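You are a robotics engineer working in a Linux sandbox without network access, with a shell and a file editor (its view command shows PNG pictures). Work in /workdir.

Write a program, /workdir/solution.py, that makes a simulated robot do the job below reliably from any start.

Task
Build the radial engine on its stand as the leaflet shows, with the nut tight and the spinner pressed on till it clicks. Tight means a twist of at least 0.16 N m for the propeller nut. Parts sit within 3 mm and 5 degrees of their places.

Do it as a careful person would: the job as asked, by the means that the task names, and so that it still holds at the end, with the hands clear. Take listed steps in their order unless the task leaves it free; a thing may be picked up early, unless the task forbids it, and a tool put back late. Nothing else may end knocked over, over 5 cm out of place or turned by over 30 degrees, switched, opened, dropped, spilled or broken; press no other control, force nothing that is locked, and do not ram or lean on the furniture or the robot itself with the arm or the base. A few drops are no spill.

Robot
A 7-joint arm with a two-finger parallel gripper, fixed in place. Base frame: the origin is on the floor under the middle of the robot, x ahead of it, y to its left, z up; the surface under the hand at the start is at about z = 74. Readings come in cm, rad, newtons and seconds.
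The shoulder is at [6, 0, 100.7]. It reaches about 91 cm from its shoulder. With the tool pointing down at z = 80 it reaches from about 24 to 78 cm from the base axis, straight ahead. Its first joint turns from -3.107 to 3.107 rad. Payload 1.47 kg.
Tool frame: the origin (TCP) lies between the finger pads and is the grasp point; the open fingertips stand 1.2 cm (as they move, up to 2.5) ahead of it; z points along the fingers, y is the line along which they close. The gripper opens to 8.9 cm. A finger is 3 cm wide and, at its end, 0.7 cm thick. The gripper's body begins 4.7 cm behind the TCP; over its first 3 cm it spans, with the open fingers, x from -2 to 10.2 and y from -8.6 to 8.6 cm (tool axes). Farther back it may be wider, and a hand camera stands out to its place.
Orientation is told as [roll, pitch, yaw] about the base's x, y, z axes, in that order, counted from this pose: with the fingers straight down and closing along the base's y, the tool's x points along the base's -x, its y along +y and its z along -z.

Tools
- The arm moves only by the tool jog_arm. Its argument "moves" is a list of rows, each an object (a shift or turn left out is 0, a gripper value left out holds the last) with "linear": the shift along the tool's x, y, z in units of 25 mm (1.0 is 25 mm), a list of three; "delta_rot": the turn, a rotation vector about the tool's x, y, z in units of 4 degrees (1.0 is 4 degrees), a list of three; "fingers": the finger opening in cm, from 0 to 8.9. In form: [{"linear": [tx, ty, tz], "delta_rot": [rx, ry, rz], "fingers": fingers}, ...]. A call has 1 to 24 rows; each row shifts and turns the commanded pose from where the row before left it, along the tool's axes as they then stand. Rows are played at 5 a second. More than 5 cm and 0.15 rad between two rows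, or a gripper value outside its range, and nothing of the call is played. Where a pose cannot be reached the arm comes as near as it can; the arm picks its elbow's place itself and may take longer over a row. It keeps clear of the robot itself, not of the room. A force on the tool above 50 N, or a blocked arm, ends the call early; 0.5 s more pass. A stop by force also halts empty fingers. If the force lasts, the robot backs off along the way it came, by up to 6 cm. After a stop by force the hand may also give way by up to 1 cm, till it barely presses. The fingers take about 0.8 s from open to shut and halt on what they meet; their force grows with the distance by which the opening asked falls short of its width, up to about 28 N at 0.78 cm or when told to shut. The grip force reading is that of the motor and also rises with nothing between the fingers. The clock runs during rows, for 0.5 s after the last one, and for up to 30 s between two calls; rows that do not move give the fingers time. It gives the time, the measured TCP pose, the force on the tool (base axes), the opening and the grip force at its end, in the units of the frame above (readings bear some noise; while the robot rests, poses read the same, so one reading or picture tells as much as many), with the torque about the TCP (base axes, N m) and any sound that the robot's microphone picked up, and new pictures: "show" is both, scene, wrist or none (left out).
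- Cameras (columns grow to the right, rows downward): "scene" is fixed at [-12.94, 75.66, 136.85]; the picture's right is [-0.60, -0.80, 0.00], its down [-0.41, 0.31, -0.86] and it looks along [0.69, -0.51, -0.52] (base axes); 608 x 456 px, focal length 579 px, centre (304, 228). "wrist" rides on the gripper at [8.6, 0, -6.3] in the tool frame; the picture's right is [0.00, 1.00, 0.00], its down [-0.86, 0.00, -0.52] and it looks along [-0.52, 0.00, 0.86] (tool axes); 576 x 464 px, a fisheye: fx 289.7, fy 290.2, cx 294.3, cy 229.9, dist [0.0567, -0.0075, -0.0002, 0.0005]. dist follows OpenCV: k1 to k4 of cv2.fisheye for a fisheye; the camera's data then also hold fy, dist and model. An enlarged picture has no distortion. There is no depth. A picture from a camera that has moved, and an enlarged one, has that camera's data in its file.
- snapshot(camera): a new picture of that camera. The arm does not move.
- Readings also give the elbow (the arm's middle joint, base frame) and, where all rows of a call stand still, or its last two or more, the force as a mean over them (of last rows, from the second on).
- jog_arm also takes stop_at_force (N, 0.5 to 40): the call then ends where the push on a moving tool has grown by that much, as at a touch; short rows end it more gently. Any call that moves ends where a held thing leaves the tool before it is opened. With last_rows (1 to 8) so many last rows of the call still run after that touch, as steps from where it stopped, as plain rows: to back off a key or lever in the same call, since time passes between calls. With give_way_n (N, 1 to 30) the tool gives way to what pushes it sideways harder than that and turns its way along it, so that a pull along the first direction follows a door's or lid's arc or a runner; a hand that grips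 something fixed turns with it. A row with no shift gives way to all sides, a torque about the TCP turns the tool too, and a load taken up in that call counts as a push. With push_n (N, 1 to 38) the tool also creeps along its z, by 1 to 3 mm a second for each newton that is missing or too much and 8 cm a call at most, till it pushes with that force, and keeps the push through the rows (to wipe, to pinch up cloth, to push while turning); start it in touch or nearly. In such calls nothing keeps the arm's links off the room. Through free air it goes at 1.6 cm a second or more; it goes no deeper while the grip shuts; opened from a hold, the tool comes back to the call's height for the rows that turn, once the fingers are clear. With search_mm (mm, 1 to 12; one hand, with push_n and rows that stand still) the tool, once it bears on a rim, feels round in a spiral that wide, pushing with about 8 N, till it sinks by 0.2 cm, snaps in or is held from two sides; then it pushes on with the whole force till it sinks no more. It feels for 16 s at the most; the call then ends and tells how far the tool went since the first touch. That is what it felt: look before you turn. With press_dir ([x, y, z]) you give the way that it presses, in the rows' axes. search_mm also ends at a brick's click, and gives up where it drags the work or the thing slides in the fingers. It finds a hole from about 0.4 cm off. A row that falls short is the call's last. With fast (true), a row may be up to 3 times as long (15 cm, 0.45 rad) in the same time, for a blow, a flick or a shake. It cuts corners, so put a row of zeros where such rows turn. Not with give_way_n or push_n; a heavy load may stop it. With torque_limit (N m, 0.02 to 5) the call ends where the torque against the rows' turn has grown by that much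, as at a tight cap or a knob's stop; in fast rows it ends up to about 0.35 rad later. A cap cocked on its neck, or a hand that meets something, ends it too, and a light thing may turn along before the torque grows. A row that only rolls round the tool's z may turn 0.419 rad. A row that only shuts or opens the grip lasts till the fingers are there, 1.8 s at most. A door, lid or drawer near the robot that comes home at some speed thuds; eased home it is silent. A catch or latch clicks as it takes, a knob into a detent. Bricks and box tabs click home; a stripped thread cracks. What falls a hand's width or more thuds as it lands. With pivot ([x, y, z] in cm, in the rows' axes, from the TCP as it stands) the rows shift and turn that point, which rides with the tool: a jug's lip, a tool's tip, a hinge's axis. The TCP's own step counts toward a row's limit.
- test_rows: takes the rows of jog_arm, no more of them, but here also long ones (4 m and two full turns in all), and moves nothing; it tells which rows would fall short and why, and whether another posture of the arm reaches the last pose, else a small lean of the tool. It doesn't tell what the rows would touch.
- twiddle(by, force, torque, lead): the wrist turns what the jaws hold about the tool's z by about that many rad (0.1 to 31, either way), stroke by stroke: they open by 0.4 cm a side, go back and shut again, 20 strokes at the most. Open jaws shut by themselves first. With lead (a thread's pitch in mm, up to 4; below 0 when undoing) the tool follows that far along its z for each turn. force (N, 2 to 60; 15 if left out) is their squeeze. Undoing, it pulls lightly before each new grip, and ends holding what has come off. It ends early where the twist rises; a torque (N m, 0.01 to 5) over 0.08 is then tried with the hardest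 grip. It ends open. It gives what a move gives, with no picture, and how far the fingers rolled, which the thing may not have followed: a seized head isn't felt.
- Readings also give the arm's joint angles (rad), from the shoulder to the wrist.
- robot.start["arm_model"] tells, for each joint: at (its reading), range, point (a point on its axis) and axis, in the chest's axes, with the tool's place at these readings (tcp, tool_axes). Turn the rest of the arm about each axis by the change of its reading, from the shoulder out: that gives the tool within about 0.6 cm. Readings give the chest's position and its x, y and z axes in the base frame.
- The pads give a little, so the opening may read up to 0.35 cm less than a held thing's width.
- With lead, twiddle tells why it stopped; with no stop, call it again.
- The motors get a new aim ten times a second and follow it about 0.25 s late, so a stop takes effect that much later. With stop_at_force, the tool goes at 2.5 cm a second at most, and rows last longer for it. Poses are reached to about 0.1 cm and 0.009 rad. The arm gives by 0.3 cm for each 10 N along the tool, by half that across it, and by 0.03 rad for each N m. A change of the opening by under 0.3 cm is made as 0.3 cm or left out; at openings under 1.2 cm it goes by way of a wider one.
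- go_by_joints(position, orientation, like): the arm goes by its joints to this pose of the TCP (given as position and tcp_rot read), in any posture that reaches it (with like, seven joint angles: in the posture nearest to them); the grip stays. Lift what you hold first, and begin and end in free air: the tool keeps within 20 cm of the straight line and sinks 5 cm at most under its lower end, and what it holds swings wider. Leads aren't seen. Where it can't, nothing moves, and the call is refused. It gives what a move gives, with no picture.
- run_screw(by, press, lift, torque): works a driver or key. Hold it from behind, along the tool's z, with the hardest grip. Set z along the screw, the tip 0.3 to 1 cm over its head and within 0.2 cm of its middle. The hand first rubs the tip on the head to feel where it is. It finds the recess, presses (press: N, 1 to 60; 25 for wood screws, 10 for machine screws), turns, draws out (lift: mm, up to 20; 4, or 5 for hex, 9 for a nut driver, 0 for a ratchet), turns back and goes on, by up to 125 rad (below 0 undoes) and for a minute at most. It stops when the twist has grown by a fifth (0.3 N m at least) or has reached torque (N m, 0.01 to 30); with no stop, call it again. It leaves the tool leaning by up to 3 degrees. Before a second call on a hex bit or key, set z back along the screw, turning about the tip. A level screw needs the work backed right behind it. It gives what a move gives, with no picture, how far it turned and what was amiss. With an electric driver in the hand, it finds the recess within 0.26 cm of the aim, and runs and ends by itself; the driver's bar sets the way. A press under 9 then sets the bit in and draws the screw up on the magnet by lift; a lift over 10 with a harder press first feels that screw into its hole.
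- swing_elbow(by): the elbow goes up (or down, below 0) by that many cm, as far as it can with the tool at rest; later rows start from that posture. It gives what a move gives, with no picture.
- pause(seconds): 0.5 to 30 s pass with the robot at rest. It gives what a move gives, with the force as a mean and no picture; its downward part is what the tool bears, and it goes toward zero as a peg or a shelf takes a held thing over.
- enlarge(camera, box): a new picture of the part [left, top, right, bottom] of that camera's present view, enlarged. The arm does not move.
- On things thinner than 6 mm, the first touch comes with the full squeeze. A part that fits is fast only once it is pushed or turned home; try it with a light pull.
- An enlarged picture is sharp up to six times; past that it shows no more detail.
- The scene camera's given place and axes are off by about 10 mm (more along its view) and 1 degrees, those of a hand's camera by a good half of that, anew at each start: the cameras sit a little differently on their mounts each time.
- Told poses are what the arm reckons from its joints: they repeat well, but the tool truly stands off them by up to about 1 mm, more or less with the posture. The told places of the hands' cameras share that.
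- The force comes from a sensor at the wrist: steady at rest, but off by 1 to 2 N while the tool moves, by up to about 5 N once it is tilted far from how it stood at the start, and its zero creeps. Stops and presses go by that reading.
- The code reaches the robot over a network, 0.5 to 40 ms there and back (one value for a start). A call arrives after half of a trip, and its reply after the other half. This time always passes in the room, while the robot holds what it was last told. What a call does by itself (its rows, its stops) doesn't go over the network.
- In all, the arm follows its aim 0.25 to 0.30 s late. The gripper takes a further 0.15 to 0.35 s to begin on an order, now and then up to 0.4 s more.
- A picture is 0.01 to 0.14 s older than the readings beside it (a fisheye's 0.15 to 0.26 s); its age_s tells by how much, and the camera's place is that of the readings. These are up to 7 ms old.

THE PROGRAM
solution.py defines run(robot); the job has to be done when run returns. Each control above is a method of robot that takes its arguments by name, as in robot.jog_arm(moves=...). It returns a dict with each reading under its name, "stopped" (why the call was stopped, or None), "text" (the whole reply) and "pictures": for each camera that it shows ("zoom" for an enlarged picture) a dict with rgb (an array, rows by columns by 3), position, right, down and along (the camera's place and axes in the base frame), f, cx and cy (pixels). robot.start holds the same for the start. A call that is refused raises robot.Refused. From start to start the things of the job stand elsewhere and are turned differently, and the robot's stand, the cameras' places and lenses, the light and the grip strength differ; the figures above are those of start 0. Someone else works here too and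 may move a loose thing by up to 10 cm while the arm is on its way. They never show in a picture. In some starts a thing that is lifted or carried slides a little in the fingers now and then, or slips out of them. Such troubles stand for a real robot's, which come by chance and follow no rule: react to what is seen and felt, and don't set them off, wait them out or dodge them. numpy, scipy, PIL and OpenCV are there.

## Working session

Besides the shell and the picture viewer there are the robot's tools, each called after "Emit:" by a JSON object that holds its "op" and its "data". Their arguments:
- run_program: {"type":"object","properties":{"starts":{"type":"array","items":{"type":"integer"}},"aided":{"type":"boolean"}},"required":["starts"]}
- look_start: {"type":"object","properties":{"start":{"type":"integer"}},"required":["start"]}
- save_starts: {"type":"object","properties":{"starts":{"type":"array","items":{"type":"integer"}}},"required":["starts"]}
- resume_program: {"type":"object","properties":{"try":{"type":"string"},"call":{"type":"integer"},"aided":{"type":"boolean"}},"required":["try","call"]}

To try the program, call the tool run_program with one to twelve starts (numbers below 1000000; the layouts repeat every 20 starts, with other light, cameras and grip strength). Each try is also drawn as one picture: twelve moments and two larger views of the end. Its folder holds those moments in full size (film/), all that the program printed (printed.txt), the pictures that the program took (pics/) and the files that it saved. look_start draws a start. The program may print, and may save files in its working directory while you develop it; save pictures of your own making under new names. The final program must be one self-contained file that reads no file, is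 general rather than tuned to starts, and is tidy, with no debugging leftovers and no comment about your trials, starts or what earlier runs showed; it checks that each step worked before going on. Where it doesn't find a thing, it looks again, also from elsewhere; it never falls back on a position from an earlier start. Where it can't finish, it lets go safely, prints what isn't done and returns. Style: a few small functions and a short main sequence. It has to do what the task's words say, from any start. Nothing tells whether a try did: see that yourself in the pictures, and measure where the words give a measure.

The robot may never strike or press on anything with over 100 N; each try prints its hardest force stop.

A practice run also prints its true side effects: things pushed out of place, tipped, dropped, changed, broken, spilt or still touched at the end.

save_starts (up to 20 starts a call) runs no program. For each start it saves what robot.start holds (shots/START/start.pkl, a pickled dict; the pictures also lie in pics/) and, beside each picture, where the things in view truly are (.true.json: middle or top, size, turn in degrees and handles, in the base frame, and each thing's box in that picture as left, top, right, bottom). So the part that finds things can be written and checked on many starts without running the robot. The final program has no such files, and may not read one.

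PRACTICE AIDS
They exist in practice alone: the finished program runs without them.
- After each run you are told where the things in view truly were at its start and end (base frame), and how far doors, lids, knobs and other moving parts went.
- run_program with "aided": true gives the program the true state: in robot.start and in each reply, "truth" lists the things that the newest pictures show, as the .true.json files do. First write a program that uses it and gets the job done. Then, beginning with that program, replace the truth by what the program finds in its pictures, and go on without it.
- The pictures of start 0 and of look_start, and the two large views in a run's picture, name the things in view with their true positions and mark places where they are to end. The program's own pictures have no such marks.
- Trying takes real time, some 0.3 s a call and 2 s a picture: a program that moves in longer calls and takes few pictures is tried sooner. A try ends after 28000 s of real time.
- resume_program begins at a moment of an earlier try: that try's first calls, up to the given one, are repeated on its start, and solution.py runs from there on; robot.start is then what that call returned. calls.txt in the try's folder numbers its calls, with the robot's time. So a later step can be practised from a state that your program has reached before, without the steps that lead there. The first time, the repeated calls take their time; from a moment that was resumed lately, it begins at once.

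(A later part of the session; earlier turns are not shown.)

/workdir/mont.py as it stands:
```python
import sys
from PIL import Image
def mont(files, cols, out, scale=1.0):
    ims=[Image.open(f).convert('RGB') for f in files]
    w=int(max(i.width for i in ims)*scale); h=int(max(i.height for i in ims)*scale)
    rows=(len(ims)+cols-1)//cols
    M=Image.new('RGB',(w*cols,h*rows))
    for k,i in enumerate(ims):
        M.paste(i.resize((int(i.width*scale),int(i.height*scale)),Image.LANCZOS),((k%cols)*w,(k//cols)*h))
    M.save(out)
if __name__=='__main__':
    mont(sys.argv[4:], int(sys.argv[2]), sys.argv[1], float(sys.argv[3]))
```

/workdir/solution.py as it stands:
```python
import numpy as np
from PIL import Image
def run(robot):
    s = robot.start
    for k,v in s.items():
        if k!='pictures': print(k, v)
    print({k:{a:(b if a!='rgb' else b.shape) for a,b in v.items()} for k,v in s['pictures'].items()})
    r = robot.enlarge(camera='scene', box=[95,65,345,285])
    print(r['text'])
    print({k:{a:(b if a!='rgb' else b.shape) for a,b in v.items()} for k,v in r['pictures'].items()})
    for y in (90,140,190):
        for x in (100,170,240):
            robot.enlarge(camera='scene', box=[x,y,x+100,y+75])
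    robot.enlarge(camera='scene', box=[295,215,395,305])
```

View /workdir/v/a.png

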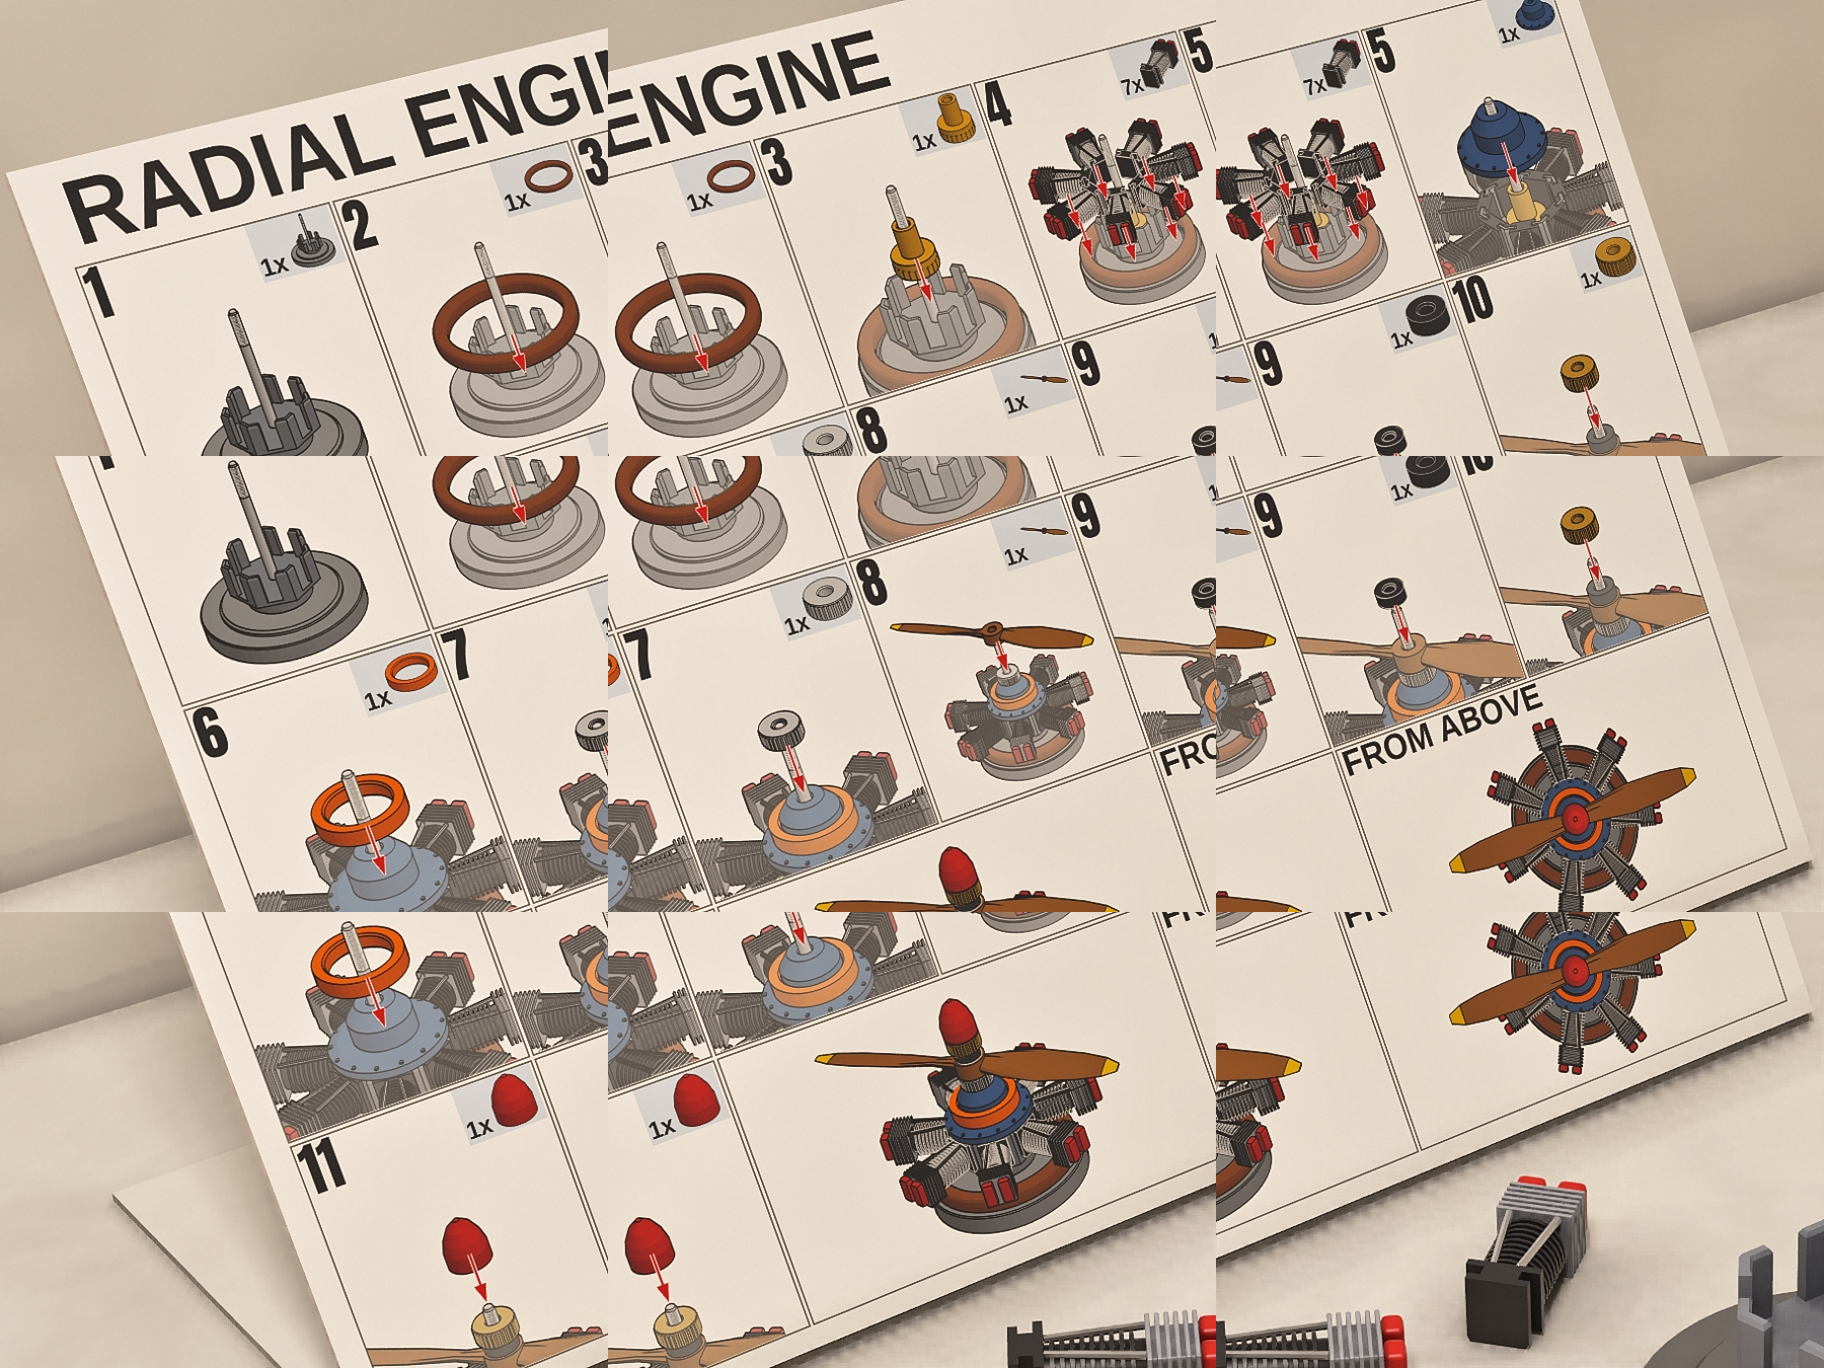

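View /workdir/v/b.png

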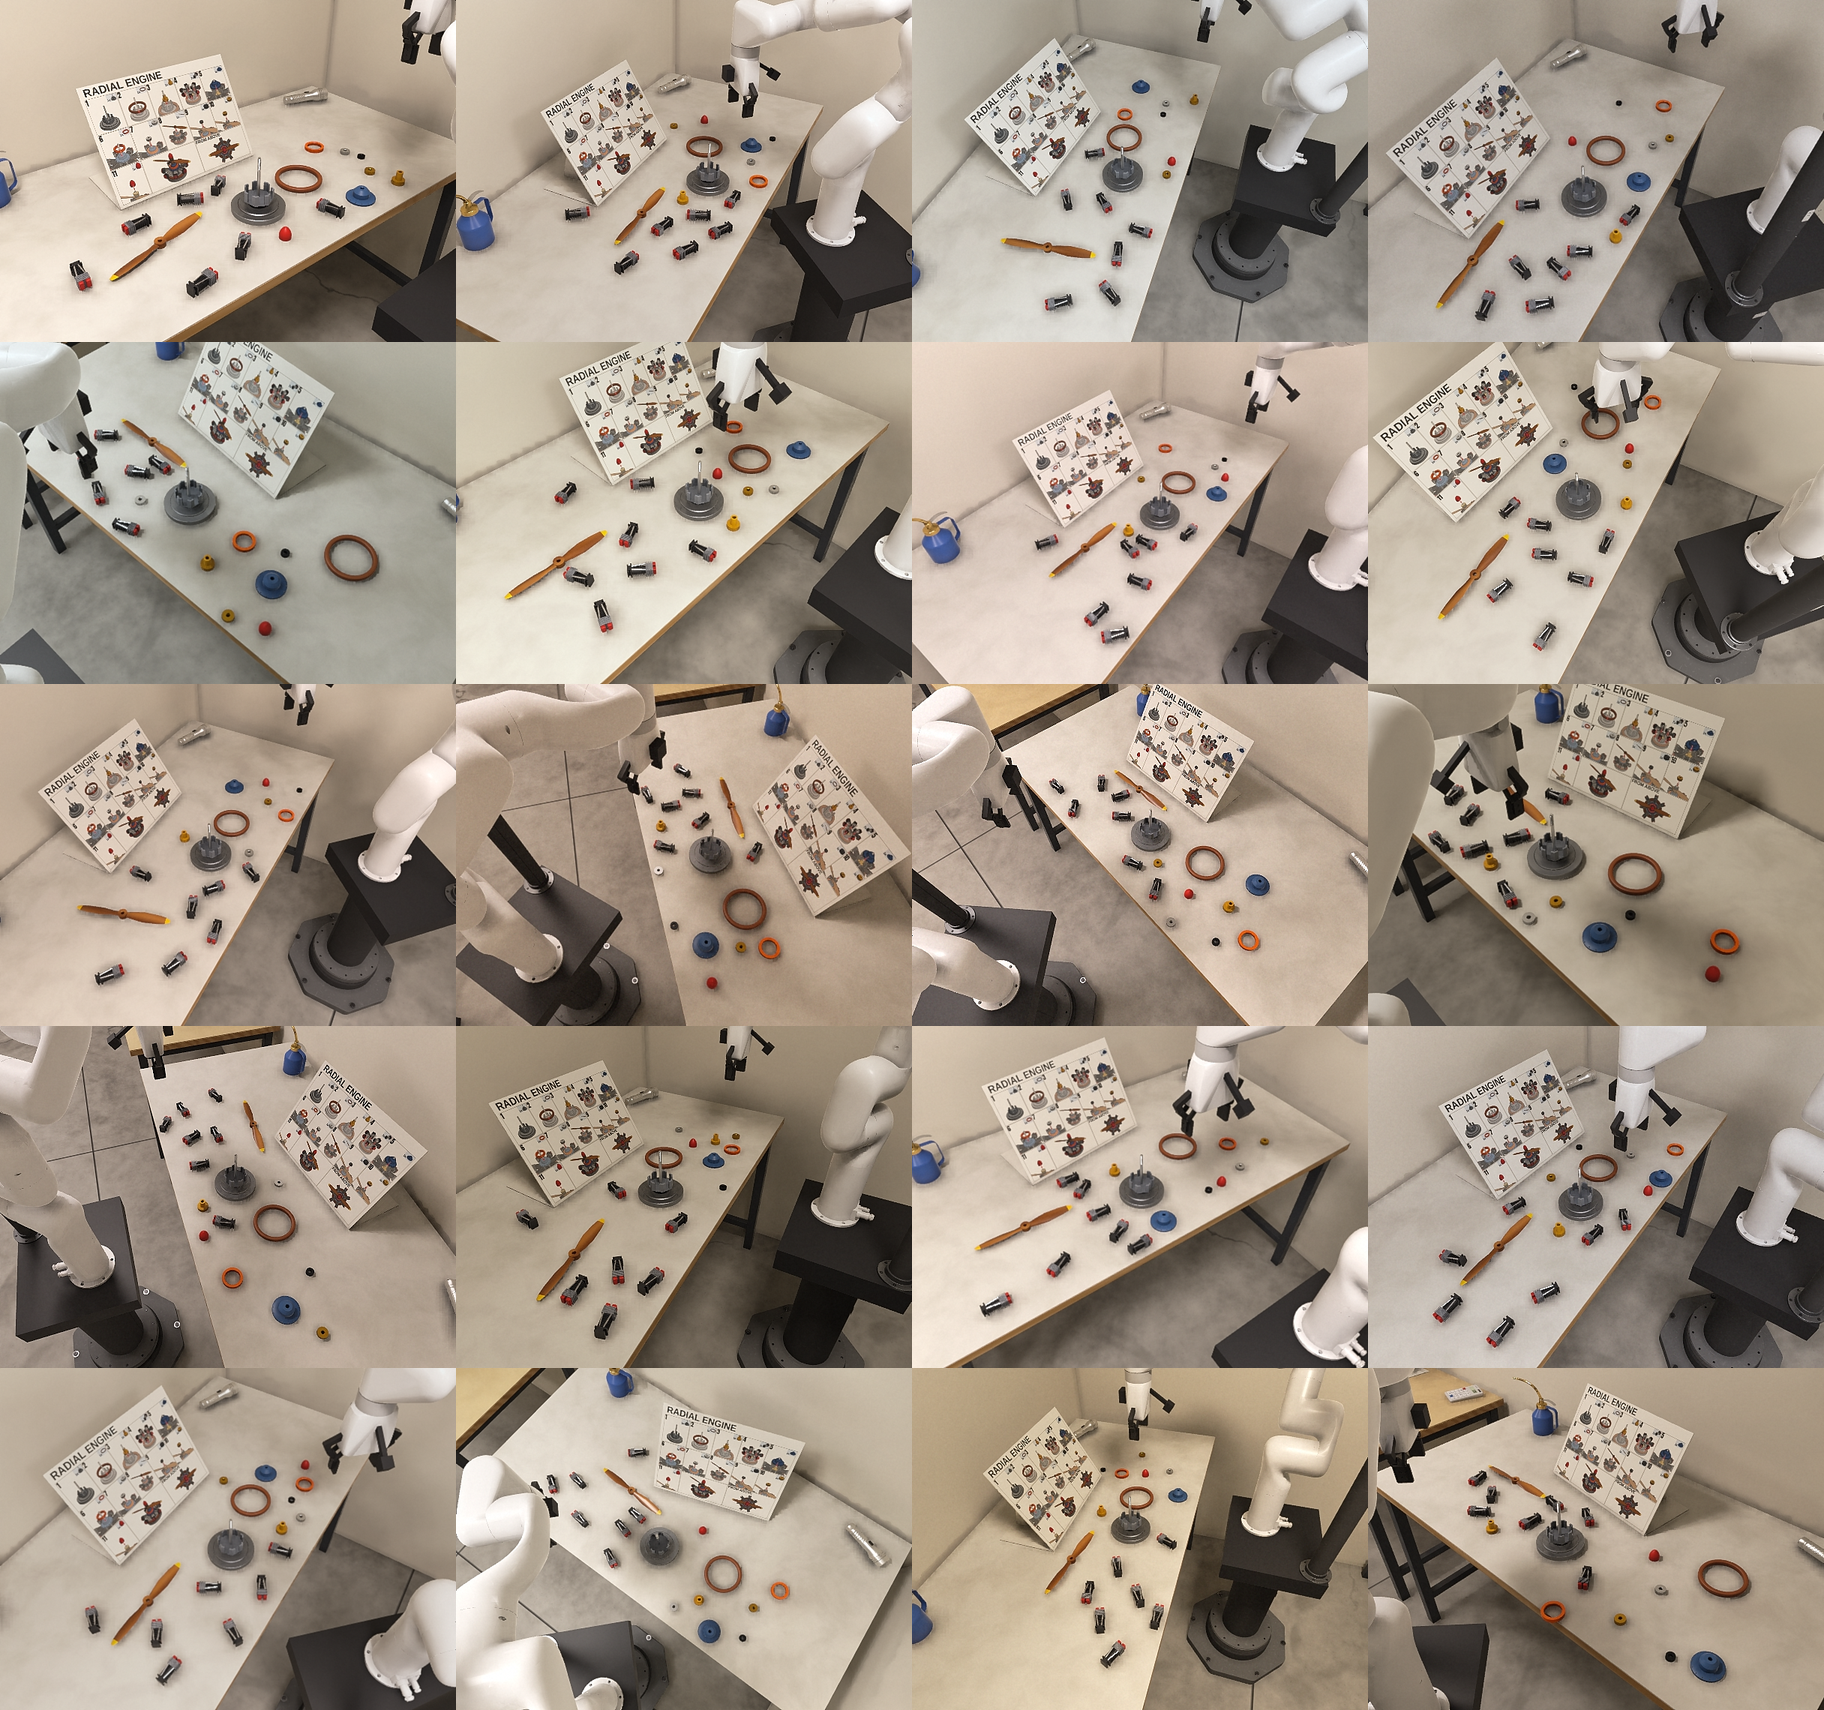

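```bash
cd /workdir; python3 mont.py v/b.png 4 0.75 shots/{0..19}/pics/000_wrist.png; cat > lay.py <<'EOF'
import json,pickle,numpy as np
for s in range(20):
    st=pickle.load(open(f'shots/{s}/start.pkl','rb'))
    t=json.load(open(f'shots/{s}/pics/000_scene.true.json'))['things']
    t2=json.load(open(f'shots/{s}/pics/000_wrist.true.json'))['things']
    names={(a['name'],tuple(a['centre'])):a for a in t+t2}
    P=np.array([a['centre'] for a in names.values()])
    print(s,len(t),len(t2),len(names),st['position'],st['tcp_rot'],st['chest position'],'x',P[:,0].min(),P[:,0].max(),'y',P[:,1].min(),P[:,1].max(),'r',np.hypot(P[:,0]-6,P[:,1]).min().round(1),np.hypot(P[:,0]-6,P[:,1]).max().round(1),'z',t[0]['foot_top_z'][0], st['joint angles'])
    print('     ',st['pictures']['scene']['position'],st['pictures']['scene']['f'],st['pictures']['wrist']['f'],st['pictures']['wrist']['cx'],st['pictures']['wrist']['cy'],st['pictures']['wrist']['rgb'].shape, st['pictures']['wrist'].get('dist'), set(a['tilt'] for a in names.values()))
import collections
S=collections.defaultdict(set)
for s in range(20):
    for a in json.load(open(f'shots/{s}/pics/000_scene.true.json'))['things']:
        S[a['name']].add(tuple(a['size']))
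print(S)
EOF
python3 lay.py
```

```text
0 16 16 16 [37.37, -11.71, 109.24] [0.0, 0.0, 0.002] [-0.01, 0.0, 100.69] x 39.0 65.3 y -19.2 62.3 r 34.4 79.1 z 74.0 [-1.595, -0.827, 0.771, 2.096, 0.543, 1.689, 2.199]
      [-12.94  75.66 136.85] 579.4 289.7 294.3 229.9 (464, 576, 3) [ 0.0567 -0.0075 -0.0002  0.0005] {0}
1 16 16 16 [20.99, -30.09, 98.93] [0.0, 0.0, -0.002] [0.0, 0.03, 100.71] x -1.2 69.2 y -66.5 -3.3 r 27.1 70.0 z 74.0 [-1.114, -0.473, 0.005, 2.426, 0.003, 1.189, 2.033]
      [ 73.22  76.21 158.44] 626.4 289.7 294.3 229.9 (464, 576, 3) [ 0.0567 -0.0075 -0.0002  0.0005] {0}
2 16 16 16 [38.03, -9.39, 109.03] [0.002, 0.002, 0.002] [-0.01, 0.0, 100.7] x 38.7 64.5 y -19.0 67.9 r 35.7 82.5 z 74.0 [-1.587, -0.878, 0.787, 2.098, 0.585, 1.721, 2.222]
      [ 26.57  87.69 162.76] 465.0 289.7 294.3 229.9 (464, 576, 3) [ 0.0567 -0.0075 -0.0002  0.0005] {0}
3 16 16 16 [46.75, 11.75, 105.49] [0.0, 0.0, 0.0] [0.01, 0.0, 100.71] x -1.6 63.6 y 10.7 79.4 r 37.4 79.8 z 74.0 [1.646, -0.527, -1.087, 1.965, -0.464, 1.456, -2.461]
      [-39.41  59.73 163.31] 521.1 289.7 294.3 229.9 (464, 576, 3) [ 0.0567 -0.0075 -0.0002  0.0005] {0}
4 16 16 16 [40.37, 28.17, 102.9] [0.0, 0.0, 0.002] [0.02, -0.01, 100.71] x 45.4 75.5 y -19.1 62.9 r 40.1 79.1 z 74.0 [0.693, -0.115, -0.007, 1.99, -0.002, 1.267, -2.456]
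      [ 13.69 -34.46 166.64] 623.9 289.7 294.3 229.9 (464, 576, 3) [ 0.0567 -0.0075 -0.0002  0.0005] {0}
5 16 16 16 [43.84, 18.64, 104.36] [0.0, 0.0, 0.0] [0.0, 0.01, 100.7] x 39.9 79.0 y -16.6 58.2 r 34.9 84.6 z 74.0 [1.365, -0.291, -0.798, 2.021, -0.213, 1.332, -2.501]
      [  1.09  76.98 152.59] 551.4 289.7 294.3 229.9 (464, 576, 3) [ 0.0567 -0.0075 -0.0002  0.0005] {0}
6 16 16 16 [44.63, -25.72, 99.33] [0.0, 0.002, 0.002] [-0.01, 0.02, 100.71] x 42.1 77.6 y -31.4 50.5 r 40.9 81.8 z 74.0 [-0.562, -0.033, -0.024, 2.002, -0.002, 1.175, 2.555]
      [ 14.29  76.8  150.73] 450.0 289.7 294.3 229.9 (464, 576, 3) [ 0.0567 -0.0075 -0.0002  0.0005] {0}
7 16 16 16 [42.7, 32.08, 100.89] [0.0, 0.0, 0.0] [-0.0, 0.01, 100.71] x 2.6 79.7 y 10.0 75.8 r 40.2 80.8 z 74.0 [0.67, 0.035, 0.049, 1.88, -0.002, 1.227, -2.423]
      [-16.86  54.72 169.83] 505.6 289.7 294.3 229.9 (464, 576, 3) [ 0.0567 -0.0075 -0.0002  0.0005] {0}
8 16 16 16 [21.75, -38.61, 106.78] [0.0, 0.0, 0.0] [0.0, 0.01, 100.69] x 14.2 87.9 y -49.6 13.2 r 34.4 82.7 z 74.0 [-1.168, -0.211, -0.014, 1.976, -0.003, 1.377, 1.96]
      [ 70.18  51.5  157.9 ] 465.7 289.7 294.3 229.9 (464, 576, 3) [ 0.0567 -0.0075 -0.0002  0.0005] {0}
9 16 16 16 [13.25, 44.97, 105.66] [0.0, 0.0, 0.0] [0.0, 0.0, 100.7] x -0.8 57.3 y 17.7 77.2 r 36.6 77.2 z 74.0 [1.4, -0.082, 0.01, 1.874, 0.002, 1.349, -1.731]
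      [ 51.3    1.1  163.26] 453.8 289.7 294.3 229.9 (464, 576, 3) [ 0.0567 -0.0075 -0.0002  0.0005] {0}
10 16 16 16 [11.31, 34.14, 107.56] [0.0, 0.002, 0.0] [-0.01, -0.0, 100.69] x 7.9 78.0 y 15.9 72.5 r 50.3 80.0 z 74.0 [1.414, -0.45, 0.002, 2.162, 0.002, 1.431, -1.728]
      [ 47.74 -13.08 167.47] 449.9 289.7 294.3 229.9 (464, 576, 3) [ 0.0567 -0.0075 -0.0002  0.0005] {0}
11 16 16 16 [42.42, 20.95, 103.45] [0.0, 0.0, 0.0] [-0.0, -0.02, 100.71] x 40.4 72.2 y -19.3 61.1 r 38.8 78.0 z 74.0 [0.888, -0.211, -0.332, 2.058, -0.072, 1.285, -2.559]
      [ 10.31 -34.49 153.62] 626.4 289.7 294.3 229.9 (464, 576, 3) [ 0.0567 -0.0075 -0.0002  0.0005] {0}
12 16 16 16 [36.09, 37.27, 106.66] [0.0, -0.002, 0.002] [0.01, -0.0, 100.69] x 36.4 66.7 y -34.9 58.0 r 31.5 77.9 z 74.0 [0.848, -0.002, 0.044, 1.758, -0.002, 1.384, -2.251]
      [ 29.32 -50.98 164.14] 476.3 289.7 294.3 229.9 (464, 576, 3) [ 0.0567 -0.0075 -0.0002  0.0005] {0}
13 16 16 16 [45.72, -22.59, 99.57] [0.0, 0.0, 0.002] [-0.01, 0.02, 100.71] x 37.2 76.1 y -28.1 56.7 r 31.4 81.6 z 74.0 [-0.522, -0.059, 0.005, 2.025, 0.0, 1.176, 2.623]
      [ 10.92  87.33 137.28] 481.1 289.7 294.3 229.9 (464, 576, 3) [ 0.0567 -0.0075 -0.0002  0.0005] {0}
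14 16 16 16 [46.04, 4.37, 106.24] [-0.002, 0.0, 0.0] [-0.0, 0.0, 100.7] x 46.0 77.2 y -36.0 56.8 r 45.0 75.8 z 74.0 [1.546, -0.721, -1.03, 1.993, -0.602, 1.573, -2.492]
      [ -3.27  52.69 154.72] 510.0 289.7 294.3 229.9 (464, 576, 3) [ 0.0567 -0.0075 -0.0002  0.0005] {0}
15 16 16 16 [39.72, 15.65, 101.42] [0.002, 0.0, 0.002] [0.0, 0.01, 100.69] x 37.5 67.8 y -18.0 63.9 r 31.6 82.3 z 74.0 [1.295, -0.497, -0.716, 2.25, -0.332, 1.295, -2.409]
      [  5.94  80.11 154.85] 496.3 289.7 294.3 229.9 (464, 576, 3) [ 0.0567 -0.0075 -0.0002  0.0005] {0}
16 16 16 16 [42.27, 1.92, 102.96] [0.0, 0.0, -0.002] [0.0, -0.0, 100.71] x 14.7 70.7 y -1.4 67.5 r 34.5 72.0 z 74.0 [1.375, -0.846, -0.935, 2.197, -0.648, 1.541, -2.477]
      [-12.5   42.7  163.34] 497.8 289.7 294.3 229.9 (464, 576, 3) [ 0.0567 -0.0075 -0.0002  0.0005] {0}
17 16 16 16 [3.79, 46.22, 103.32] [0.0, 0.0, 0.0] [-0.0, 0.0, 100.73] x -4.3 66.1 y 10.3 79.8 r 34.5 82.5 z 74.0 [1.611, -0.054, 0.007, 1.913, 0.0, 1.285, -1.522]
      [ 32.58  14.93 182.38] 431.8 289.7 294.3 229.9 (464, 576, 3) [ 0.0567 -0.0075 -0.0002  0.0005] {0}
18 16 16 16 [49.41, -3.47, 100.53] [0.0, 0.0, 0.0] [-0.01, -0.01, 100.69] x 30.4 68.3 y -30.0 57.5 r 30.5 65.8 z 74.0 [1.484, -0.71, -1.229, 2.032, -0.668, 1.428, -2.677]
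      [ 22.31  87.7  148.72] 438.4 289.7 294.3 229.9 (464, 576, 3) [ 0.0567 -0.0075 -0.0002  0.0005] {0}
19 16 16 16 [4.72, 35.98, 107.12] [0.0, 0.0, 0.0] [0.0, -0.0, 100.7] x 7.1 73.5 y 7.8 79.1 r 34.9 79.5 z 74.0 [1.6, -0.403, 0.005, 2.136, 0.002, 1.408, -1.538]
      [ 36.18 -41.55 152.79] 594.1 289.7 294.3 229.9 (464, 576, 3) [ 0.0567 -0.0075 -0.0002  0.0005] {0}
defaultdict(<class 'set'>, {'exhaust ring': {(12.4, 12.4, 1.4)}, 'cam gear': {(3.3, 3.3, 3.4)}, 'nose case': {(7.2, 7.0, 3.0)}, 'ignition ring': {(5.6, 5.5, 1.0)}, 'drive washer': {(2.8, 2.8, 1.0)}, 'two-blade propeller': {(27.0, 2.7, 1.3)}, 'pressure washer': {(2.2, 2.2, 0.8)}, 'engine cylinder': {(6.4, 2.5, 2.4)}, 'propeller nut': {(2.8, 2.8, 1.1)}, 'spinner': {(2.8, 2.7, 2.9)}})
```

View /workdir/v/b.png

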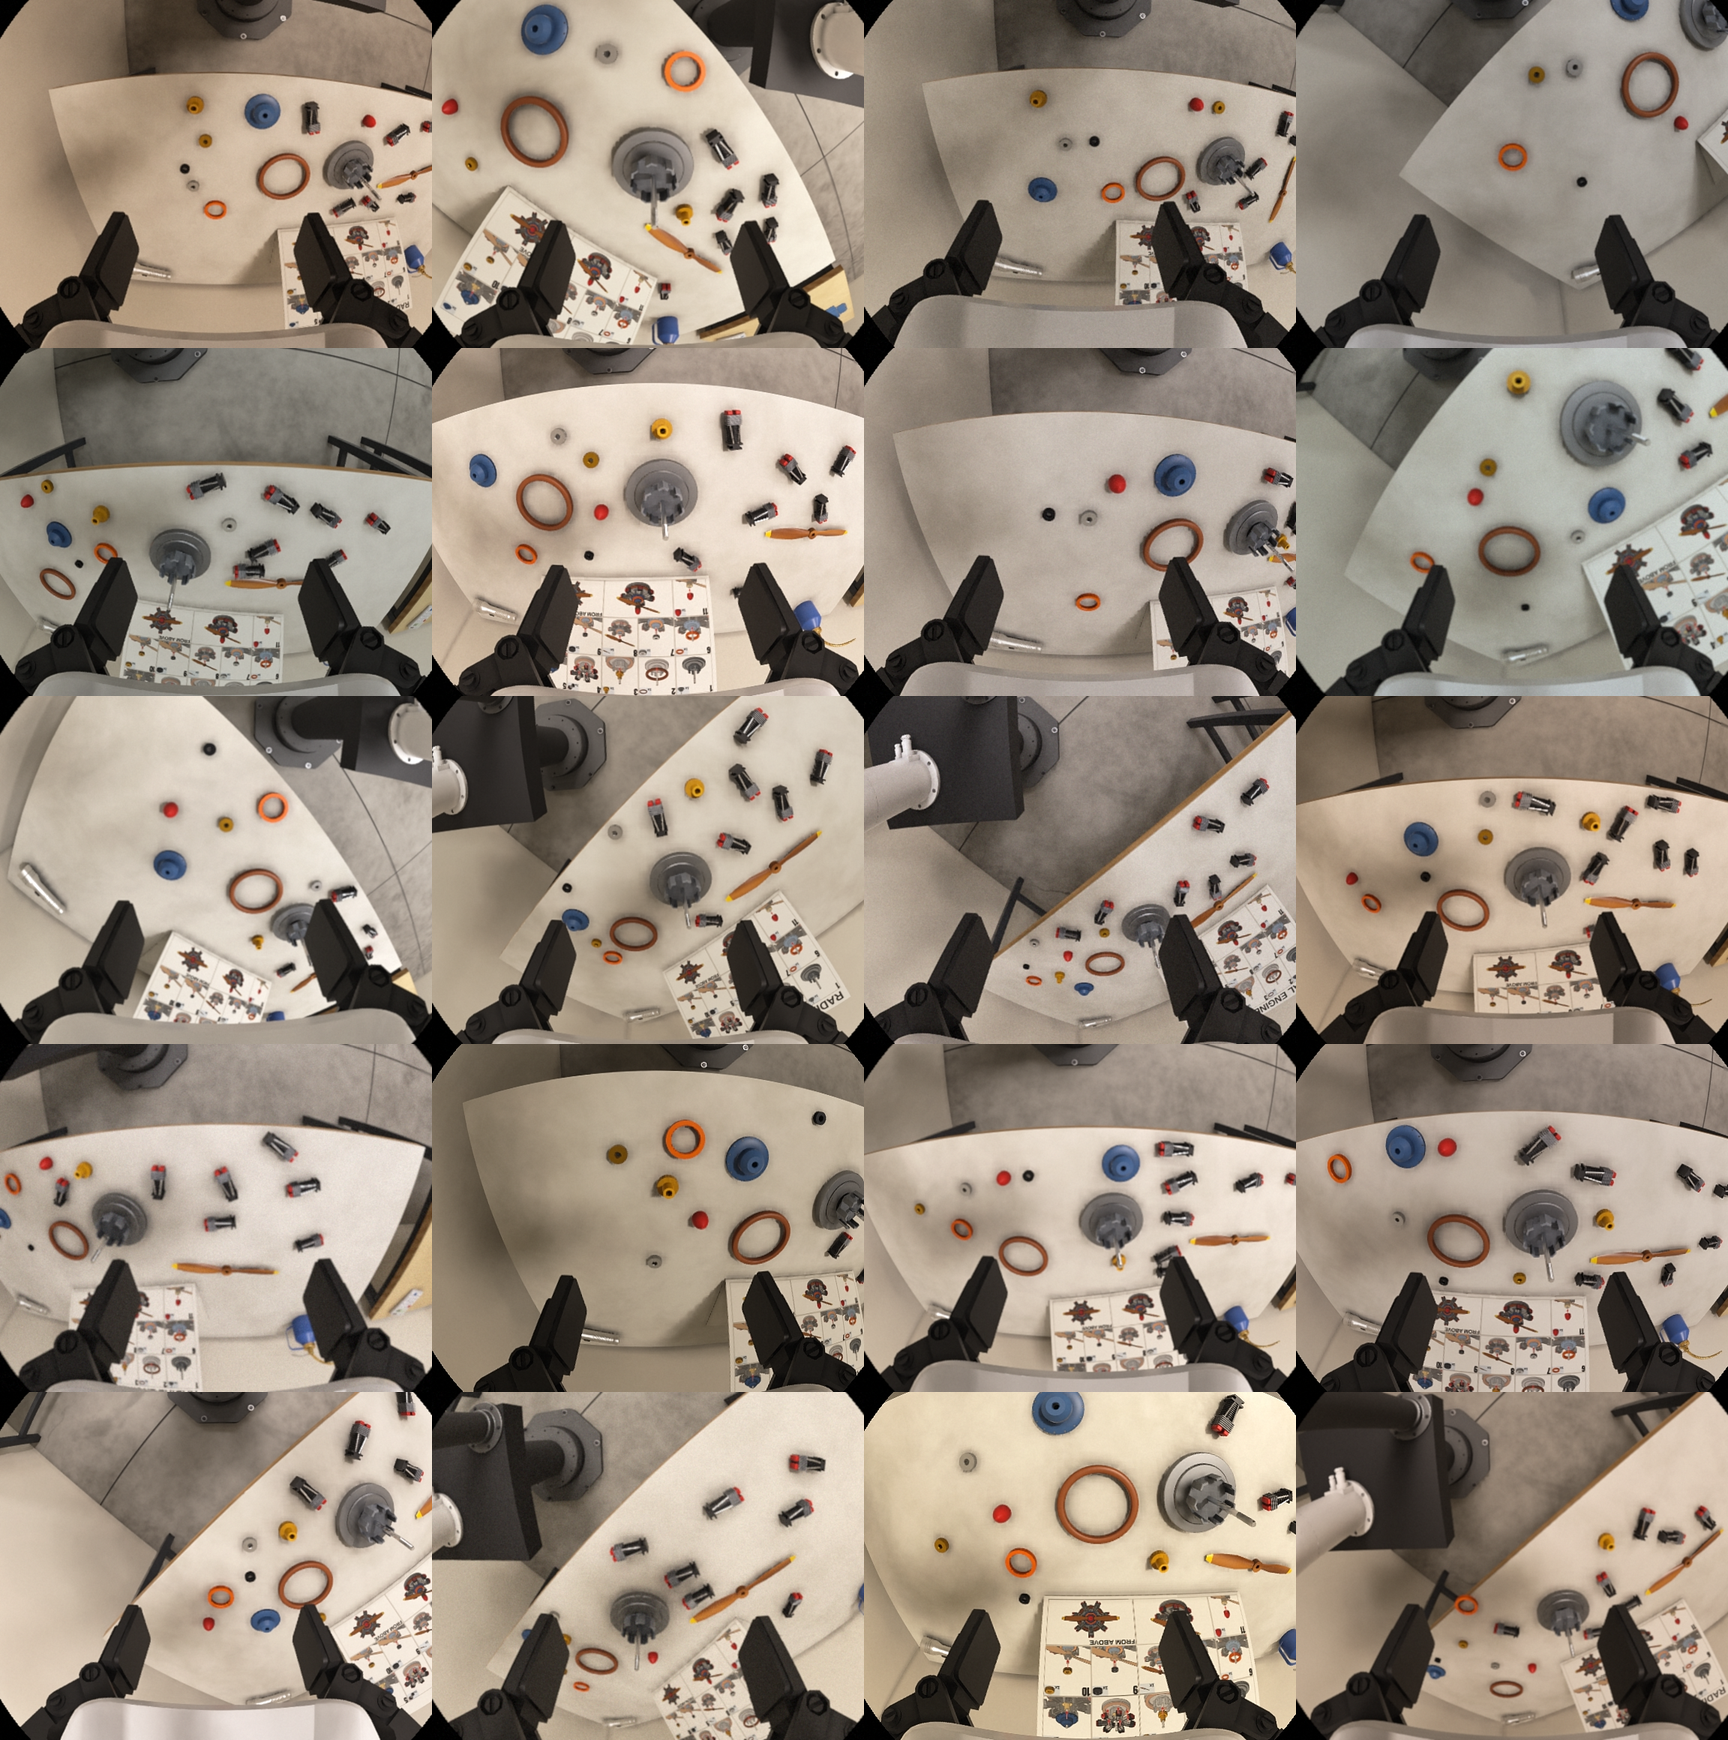

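View /workdir/runs/002_start0/film.png

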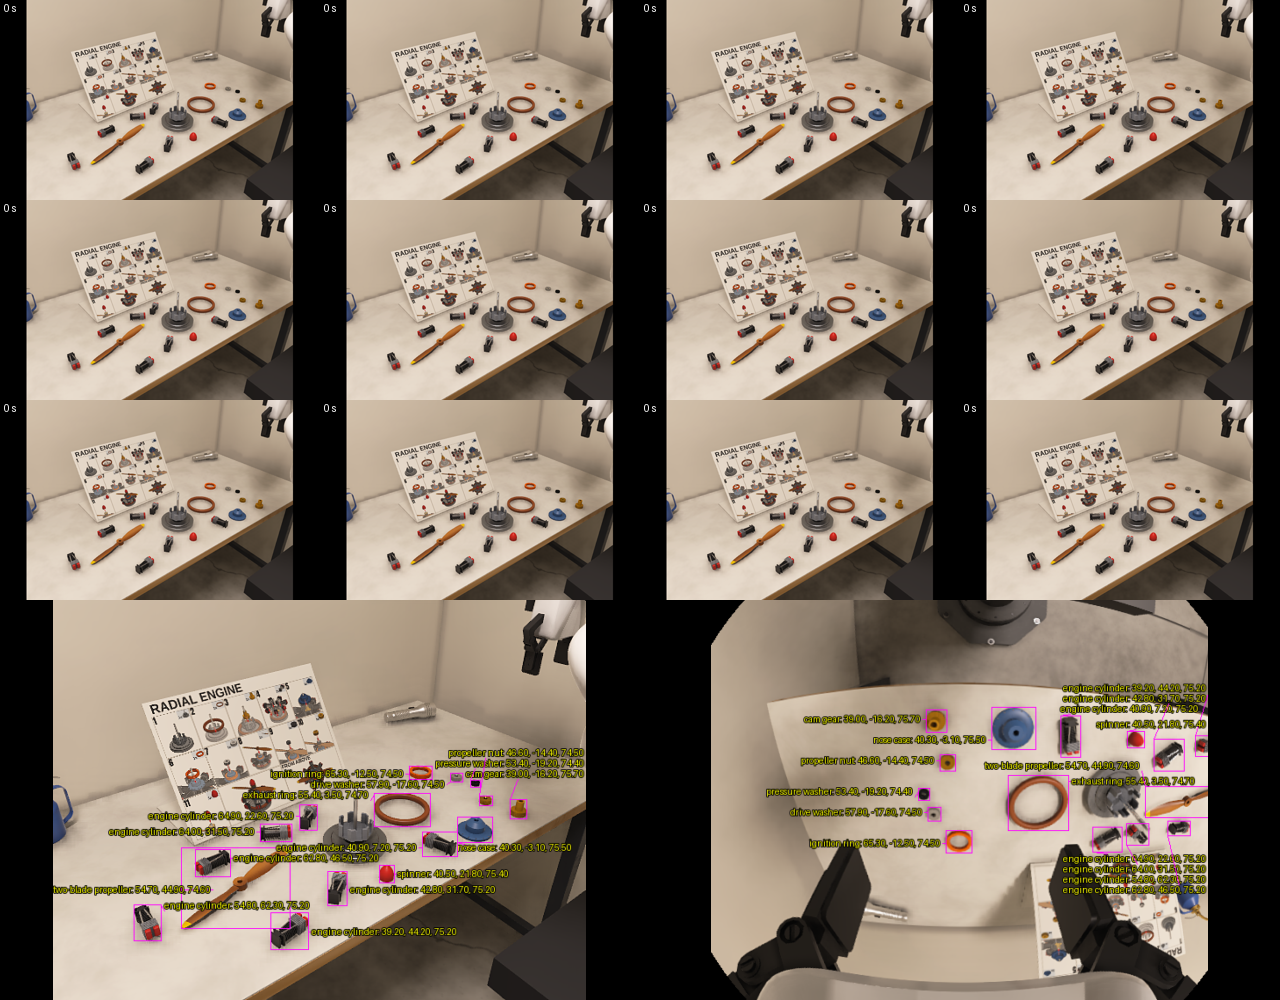

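```bash
cd /workdir; cat > lay2.py <<'EOF'
import json,pickle,numpy as np
import matplotlib
for s in range(20):
    t=json.load(open(f'shots/{s}/pics/000_scene.true.json'))['things']
    out=[]
    for a in t:
        x,y,_=a['centre']; r=np.hypot(x-6,y); az=np.degrees(np.arctan2(y,x-6))
        if r>69 or r<33: out.append(f"{a['name'][:10]} r={r:.1f} az={az:.0f} rel={(a['yaw']-az+180)%360-180:.0f}")
    print(s,'; '.join(out))
st=pickle.load(open('shots/4/start.pkl','rb')); print(st['arm_model'])
EOF
python3 lay2.py 2>&1 | tail -30; pip list 2>/dev/null | head -40
```

```text
Traceback (most recent call last):
  File "/workdir/lay2.py", line 2, in <module>
    import matplotlib
ModuleNotFoundError: No module named 'matplotlib'
```

```bash
cd /workdir; sed -i '/matplotlib/d' lay2.py; python3 lay2.py 2>&1 | tail -30; python3 -c "
import numpy,scipy,cv2,PIL;print(numpy.__version__,scipy.__version__,cv2.__version__,PIL.__version__)"; which gcc g++ cc; lscpu | head -20
```

```text
0 engine cyl r=79.1 az=52 rel=126; engine cyl r=73.4 az=39 rel=55
1 ignition r r=27.1 az=-71 rel=134; engine cyl r=27.7 az=-43 rel=83; engine cyl r=29.5 az=-15 rel=29; propeller  r=70.0 az=-71 rel=131
2 two-blade  r=79.3 az=44 rel=-35; engine cyl r=70.7 az=34 rel=-88; engine cyl r=71.2 az=60 rel=-90; engine cyl r=82.5 az=55 rel=-23
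3 two-blade  r=79.8 az=84 rel=55; engine cyl r=77.2 az=93 rel=-121
4 exhaust ri r=72.1 az=-15 rel=-143; two-blade  r=77.9 az=34 rel=-126; engine cyl r=69.2 az=30 rel=-118; engine cyl r=78.8 az=53 rel=-168; engine cyl r=79.1 az=43 rel=89
5 two-blade  r=79.3 az=46 rel=43; engine cyl r=84.6 az=30 rel=78; engine cyl r=74.2 az=49 rel=-26
6 ignition r r=75.6 az=-19 rel=153; two-blade  r=70.1 az=30 rel=-123; engine cyl r=81.8 az=29 rel=-145
7 two-blade  r=77.7 az=77 rel=53; pressure w r=80.8 az=24 rel=-102; engine cyl r=71.1 az=81 rel=36; engine cyl r=71.6 az=62 rel=-118
8 two-blade  r=77.4 az=-4 rel=157; engine cyl r=72.7 az=-14 rel=-30; engine cyl r=82.7 az=8 rel=-179
9 two-blade  r=74.9 az=74 rel=-122; engine cyl r=77.2 az=92 rel=79; engine cyl r=70.0 az=85 rel=-58
10 exhaust ri r=69.5 az=36 rel=-66; nose case r=80.0 az=26 rel=66; ignition r r=69.8 az=14 rel=90; two-blade  r=77.9 az=65 rel=74; engine cyl r=69.8 az=88 rel=49; engine cyl r=74.7 az=76 rel=20; engine cyl r=71.7 az=69 rel=-44
11 two-blade  r=76.7 az=40 rel=-137; engine cyl r=77.1 az=52 rel=-28; engine cyl r=78.0 az=32 rel=-104
12 two-blade  r=72.0 az=33 rel=-129; engine cyl r=77.9 az=48 rel=62; spinner r=31.5 az=-0 rel=15
13 pressure w r=31.4 az=7 rel=124; engine cyl r=81.6 az=31 rel=-44; engine cyl r=69.9 az=50 rel=44
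14 two-blade  r=75.5 az=35 rel=54; engine cyl r=69.7 az=20 rel=102; engine cyl r=71.8 az=52 rel=-143; engine cyl r=75.8 az=20 rel=69
15 nose case r=31.6 az=-5 rel=97; two-blade  r=70.7 az=39 rel=-127; engine cyl r=81.8 az=41 rel=-25; engine cyl r=82.3 az=51 rel=40; engine cyl r=72.1 az=58 rel=32; spinner r=32.5 az=9 rel=161
16 engine cyl r=72.0 az=70 rel=-61; propeller  r=69.2 az=22 rel=127
17 engine cyl r=72.1 az=91 rel=34; engine cyl r=72.7 az=98 rel=179; engine cyl r=82.5 az=75 rel=101
18 nose case r=30.5 az=-13 rel=-47
19 exhaust ri r=74.8 az=26 rel=10; two-blade  r=79.5 az=81 rel=-126; engine cyl r=69.4 az=68 rel=-121; engine cyl r=70.5 az=85 rel=5; engine cyl r=79.1 az=89 rel=148
{'at': [0.69324, -0.11589, -0.00646, 1.9902, -0.00175, 1.26711, -2.45638], 'range': [[-3.05433, 3.05433], [-2.02458, 2.05949], [-3.05433, 3.05433], [-0.05236, 3.15905], [-3.05433, 3.05433], [-1.65806, 3.10669], [-3.05433, 3.05433]], 'point': [[6.0, 0.0, 0.0], [6.0, 0.0, 0.0], [3.39, -2.17, 29.1], [7.43, 1.14, 29.71], [34.49, 23.34, 26.87], [34.49, 23.34, 26.87], [40.37, 28.15, 17.17]], 'axis': [[0.0, 0.0, 1.0], [-0.6391, 0.7692, 0.0], [-0.089, -0.0739, 0.9933], [-0.6341, 0.7732, 0.0007], [0.7378, 0.6053, -0.2988], [-0.6345, 0.7729, -0.0009], [0.0008, -0.0005, -1.0]], 'slides': [False, False, False, False, False, False, False], 'tcp': [40.38, 28.15, 2.19], 'tool_axes': [[-1.0, -0.0021, -0.0007], [-0.0021, 1.0, -0.0005], [0.0008, -0.0005, -1.0]]}
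2.3.5 1.16.1 4.12.0 12.3.0which: no gcc in (/usr/local/sbin:/usr/local/bin:/usr/sbin:/usr/bin:/sbin:/bin)
which: no g++ in (/usr/local/sbin:/usr/local/bin:/usr/sbin:/usr/bin:/sbin:/bin)
which: no cc in (/usr/local/sbin:/usr/local/bin:/usr/sbin:/usr/bin:/sbin:/bin)
bash: lscpu: command not found
```

```bash
cd /workdir; mkdir -p dev; cat > dev/lib0.py <<'EOF'
import time, pickle
import numpy as np, cv2
from scipy.spatial.transform import Rotation as Rot
R0=np.diag([-1.,1.,-1.])
def rz(a): return Rot.from_rotvec([0,0,a]).as_matrix()
def rv(v): return Rot.from_rotvec(v).as_matrix()
def lg(R): return Rot.from_matrix(R).as_rotvec()
def down(yaw,pitch=0.,roll=0.): return rz(yaw)@R0@rv([0,pitch,0])@rv([roll,0,0])
def toR(rpy): return Rot.from_euler('xyz',rpy).as_matrix()@R0
def torpy(R): return Rot.from_matrix(R@R0.T).as_euler('xyz')
class Arm:
    def __init__(s,robot):
        s.robot=robot; s.take(robot.start); s.cp=s.p.copy(); s.cR=s.R.copy(); s.log=[]
    def take(s,r):
        s.r=r
        if 'position' in r:
            s.p=np.array(r['position']); s.R=toR(r['tcp_rot']); s.q=np.array(r['joint angles']); s.F=np.array(r['force']); s.M=np.array(r['moment']); s.w=r['grip_width']
        return r
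    def rows(s,p,R,step=4.5,turn=0.14,p0=None,R0_=None):
        p0=s.cp if p0 is None else p0; Ra=s.cR if R0_ is None else R0_
        w=lg(Ra.T@R); d=np.array(p)-p0
        n=max(1,int(np.ceil(max(np.linalg.norm(d)/step,np.linalg.norm(w)/turn))))
        out=[]
        for i in range(n):
            Ri=Ra@rv(w*i/n)
            out.append(dict(linear=list(map(float,Ri.T@d/n/2.5)),delta_rot=list(map(float,np.degrees(w)/n/4))))
        return out
    def move(s,p,R=None,fingers=None,step=4.5,turn=0.14,still=0,**kw):
        R=s.cR if R is None else R
        rows=s.rows(p,R,step,turn)+[{'linear':[0,0,0]}]*still
        if fingers is not None: rows[0]=dict(rows[0],fingers=fingers)
        for i in range(0,len(rows),24):
            r=s.take(s.robot.jog_arm(moves=rows[i:i+24],**kw))
            if r['stopped']: break
        s.cp=np.array(p,float); s.cR=R
        if r['stopped']: s.cp=s.p.copy(); s.cR=s.R.copy()
        return r
    def grip(s,w,still=0):
        return s.take(s.robot.jog_arm(moves=[{'fingers':w}]+[{'linear':[0,0,0]}]*still))
    def joints(s,p,R,like=None):
        kw={} if like is None else dict(like=list(map(float,like)))
        r=s.take(s.robot.go_by_joints(position=list(map(float,p)),orientation=list(map(float,torpy(R))),**kw))
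        s.cp=np.array(p,float); s.cR=R
        return r
    def show(s,tag=''):
        print(tag,'t',s.r.get('clock'),'p',s.p,'err',(s.p-s.cp).round(2),'rerr',lg(s.R@s.cR.T).round(4),'q',s.q,'F',s.F,'M',s.M,'w',s.w,s.r.get('finger_force'),'stop',s.r['stopped'])
def project(pic,P):
    P=np.atleast_2d(P)-pic['position']; c=P@np.array([pic['right'],pic['down'],pic['along']]).T
    if pic.get('model')=='fisheye':
        r=np.hypot(c[:,0],c[:,1]); th=np.arctan2(r,c[:,2]); k=pic['dist']
        d=th*(1+k[0]*th**2+k[1]*th**4+k[2]*th**6+k[3]*th**8)/np.maximum(r,1e-9)
        return np.c_[pic['cx']+pic['f']*d*c[:,0],pic['cy']+pic['fy']*d*c[:,1]]
    return np.c_[pic['cx']+pic['f']*c[:,0]/c[:,2],pic['cy']+pic.get('fy',pic['f'])*c[:,1]/c[:,2]]
def rays(pic,uv):
    uv=np.atleast_2d(uv).astype(float)
    x=(uv[:,0]-pic['cx'])/pic['f']; y=(uv[:,1]-pic['cy'])/pic.get('fy',pic['f'])
    if pic.get('model')=='fisheye':
        d=np.hypot(x,y); th=d.copy(); k=pic['dist']
        for _ in range(8): th=d/(1+k[0]*th**2+k[1]*th**4+k[2]*th**6+k[3]*th**8)
        s=np.sin(th)/np.maximum(d,1e-9); c=np.c_[x*s,y*s,np.cos(th)]
    else: c=np.c_[x,y,np.ones_like(x)]
    return c@np.array([pic['right'],pic['down'],pic['along']])
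def onplane(pic,uv,z):
    d=rays(pic,uv); return pic['position']+d*((z-pic['position'][2])/d[:,2])[:,None]
def zoom(arm,wpic,P,rad,cam='wrist'):
    P=np.array(P,float); u=project(wpic,P)[0]; h=wpic['f']*rad/np.linalg.norm(P-wpic['position'])
    H,W=wpic['rgb'].shape[:2]; w=h*W/H
    box=[max(0,u[0]-w),max(0,u[1]-h),min(W,u[0]+w),min(H,u[1]+h)]
    r=arm.robot.enlarge(camera=cam,box=[float(b) for b in box]); 
    return r['pictures']['zoom']
EOF
cat > dev/e1.py <<'EOF'
def run(robot):
    a=Arm(robot); T=robot.start['truth']
    sc=robot.start['pictures']['scene']
    S=onplane(sc,[344,268],76)[0]; print(S)
    t=time.time()
    a.move([40,10,105],down(0.9)); a.show('m1'); print(a.r['text'],time.time()-t)
    def look(P,rads):
        w=robot.snapshot(camera='wrist')['pictures']['wrist']
        for Pi,r in zip(P,rads):
            z=zoom(a,w,Pi,r); print({k:v for k,v in z.items() if k!='rgb'})
        return w
    for yaw in (0.9,2.0,3.3,4.5):
        for k in range(1):
            a.move([S[0],S[1],96],down(yaw)); a.show('y')
        t=time.time()
        look([[S[0],S[1],79]],[7]); print('pic',time.time()-t)
    a.move([S[0],S[1],96],down(3.3)); a.show('y')
    R=down(3.3)
    a.move(np.array([S[0],S[1],94])-R[:,0]*8.6,R); a.show('y')
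    look([[S[0],S[1],79],[S[0],S[1],88]],[4.5,1.2])
    a.move(np.array([S[0],S[1],94]),down(1.2)); a.show('y')
    R=down(0.9,0.6)
    a.move(np.array([S[0],S[1],88])-R[:,2]*5,R); a.show('y')
    look([[S[0],S[1],81],[S[0],S[1],87]],[8,2])
    R=down(0.9,-0.6)
    a.move(np.array([S[0],S[1],94]),down(0.9)); a.show('y')
    a.move(np.array([S[0],S[1],92])-R[:,2]*5,R); a.show('y')
    look([[S[0],S[1],81],[S[0],S[1],87]],[8,2])
EOF
cat dev/lib0.py dev/e1.py > solution.py
```

```text
(no output)
```

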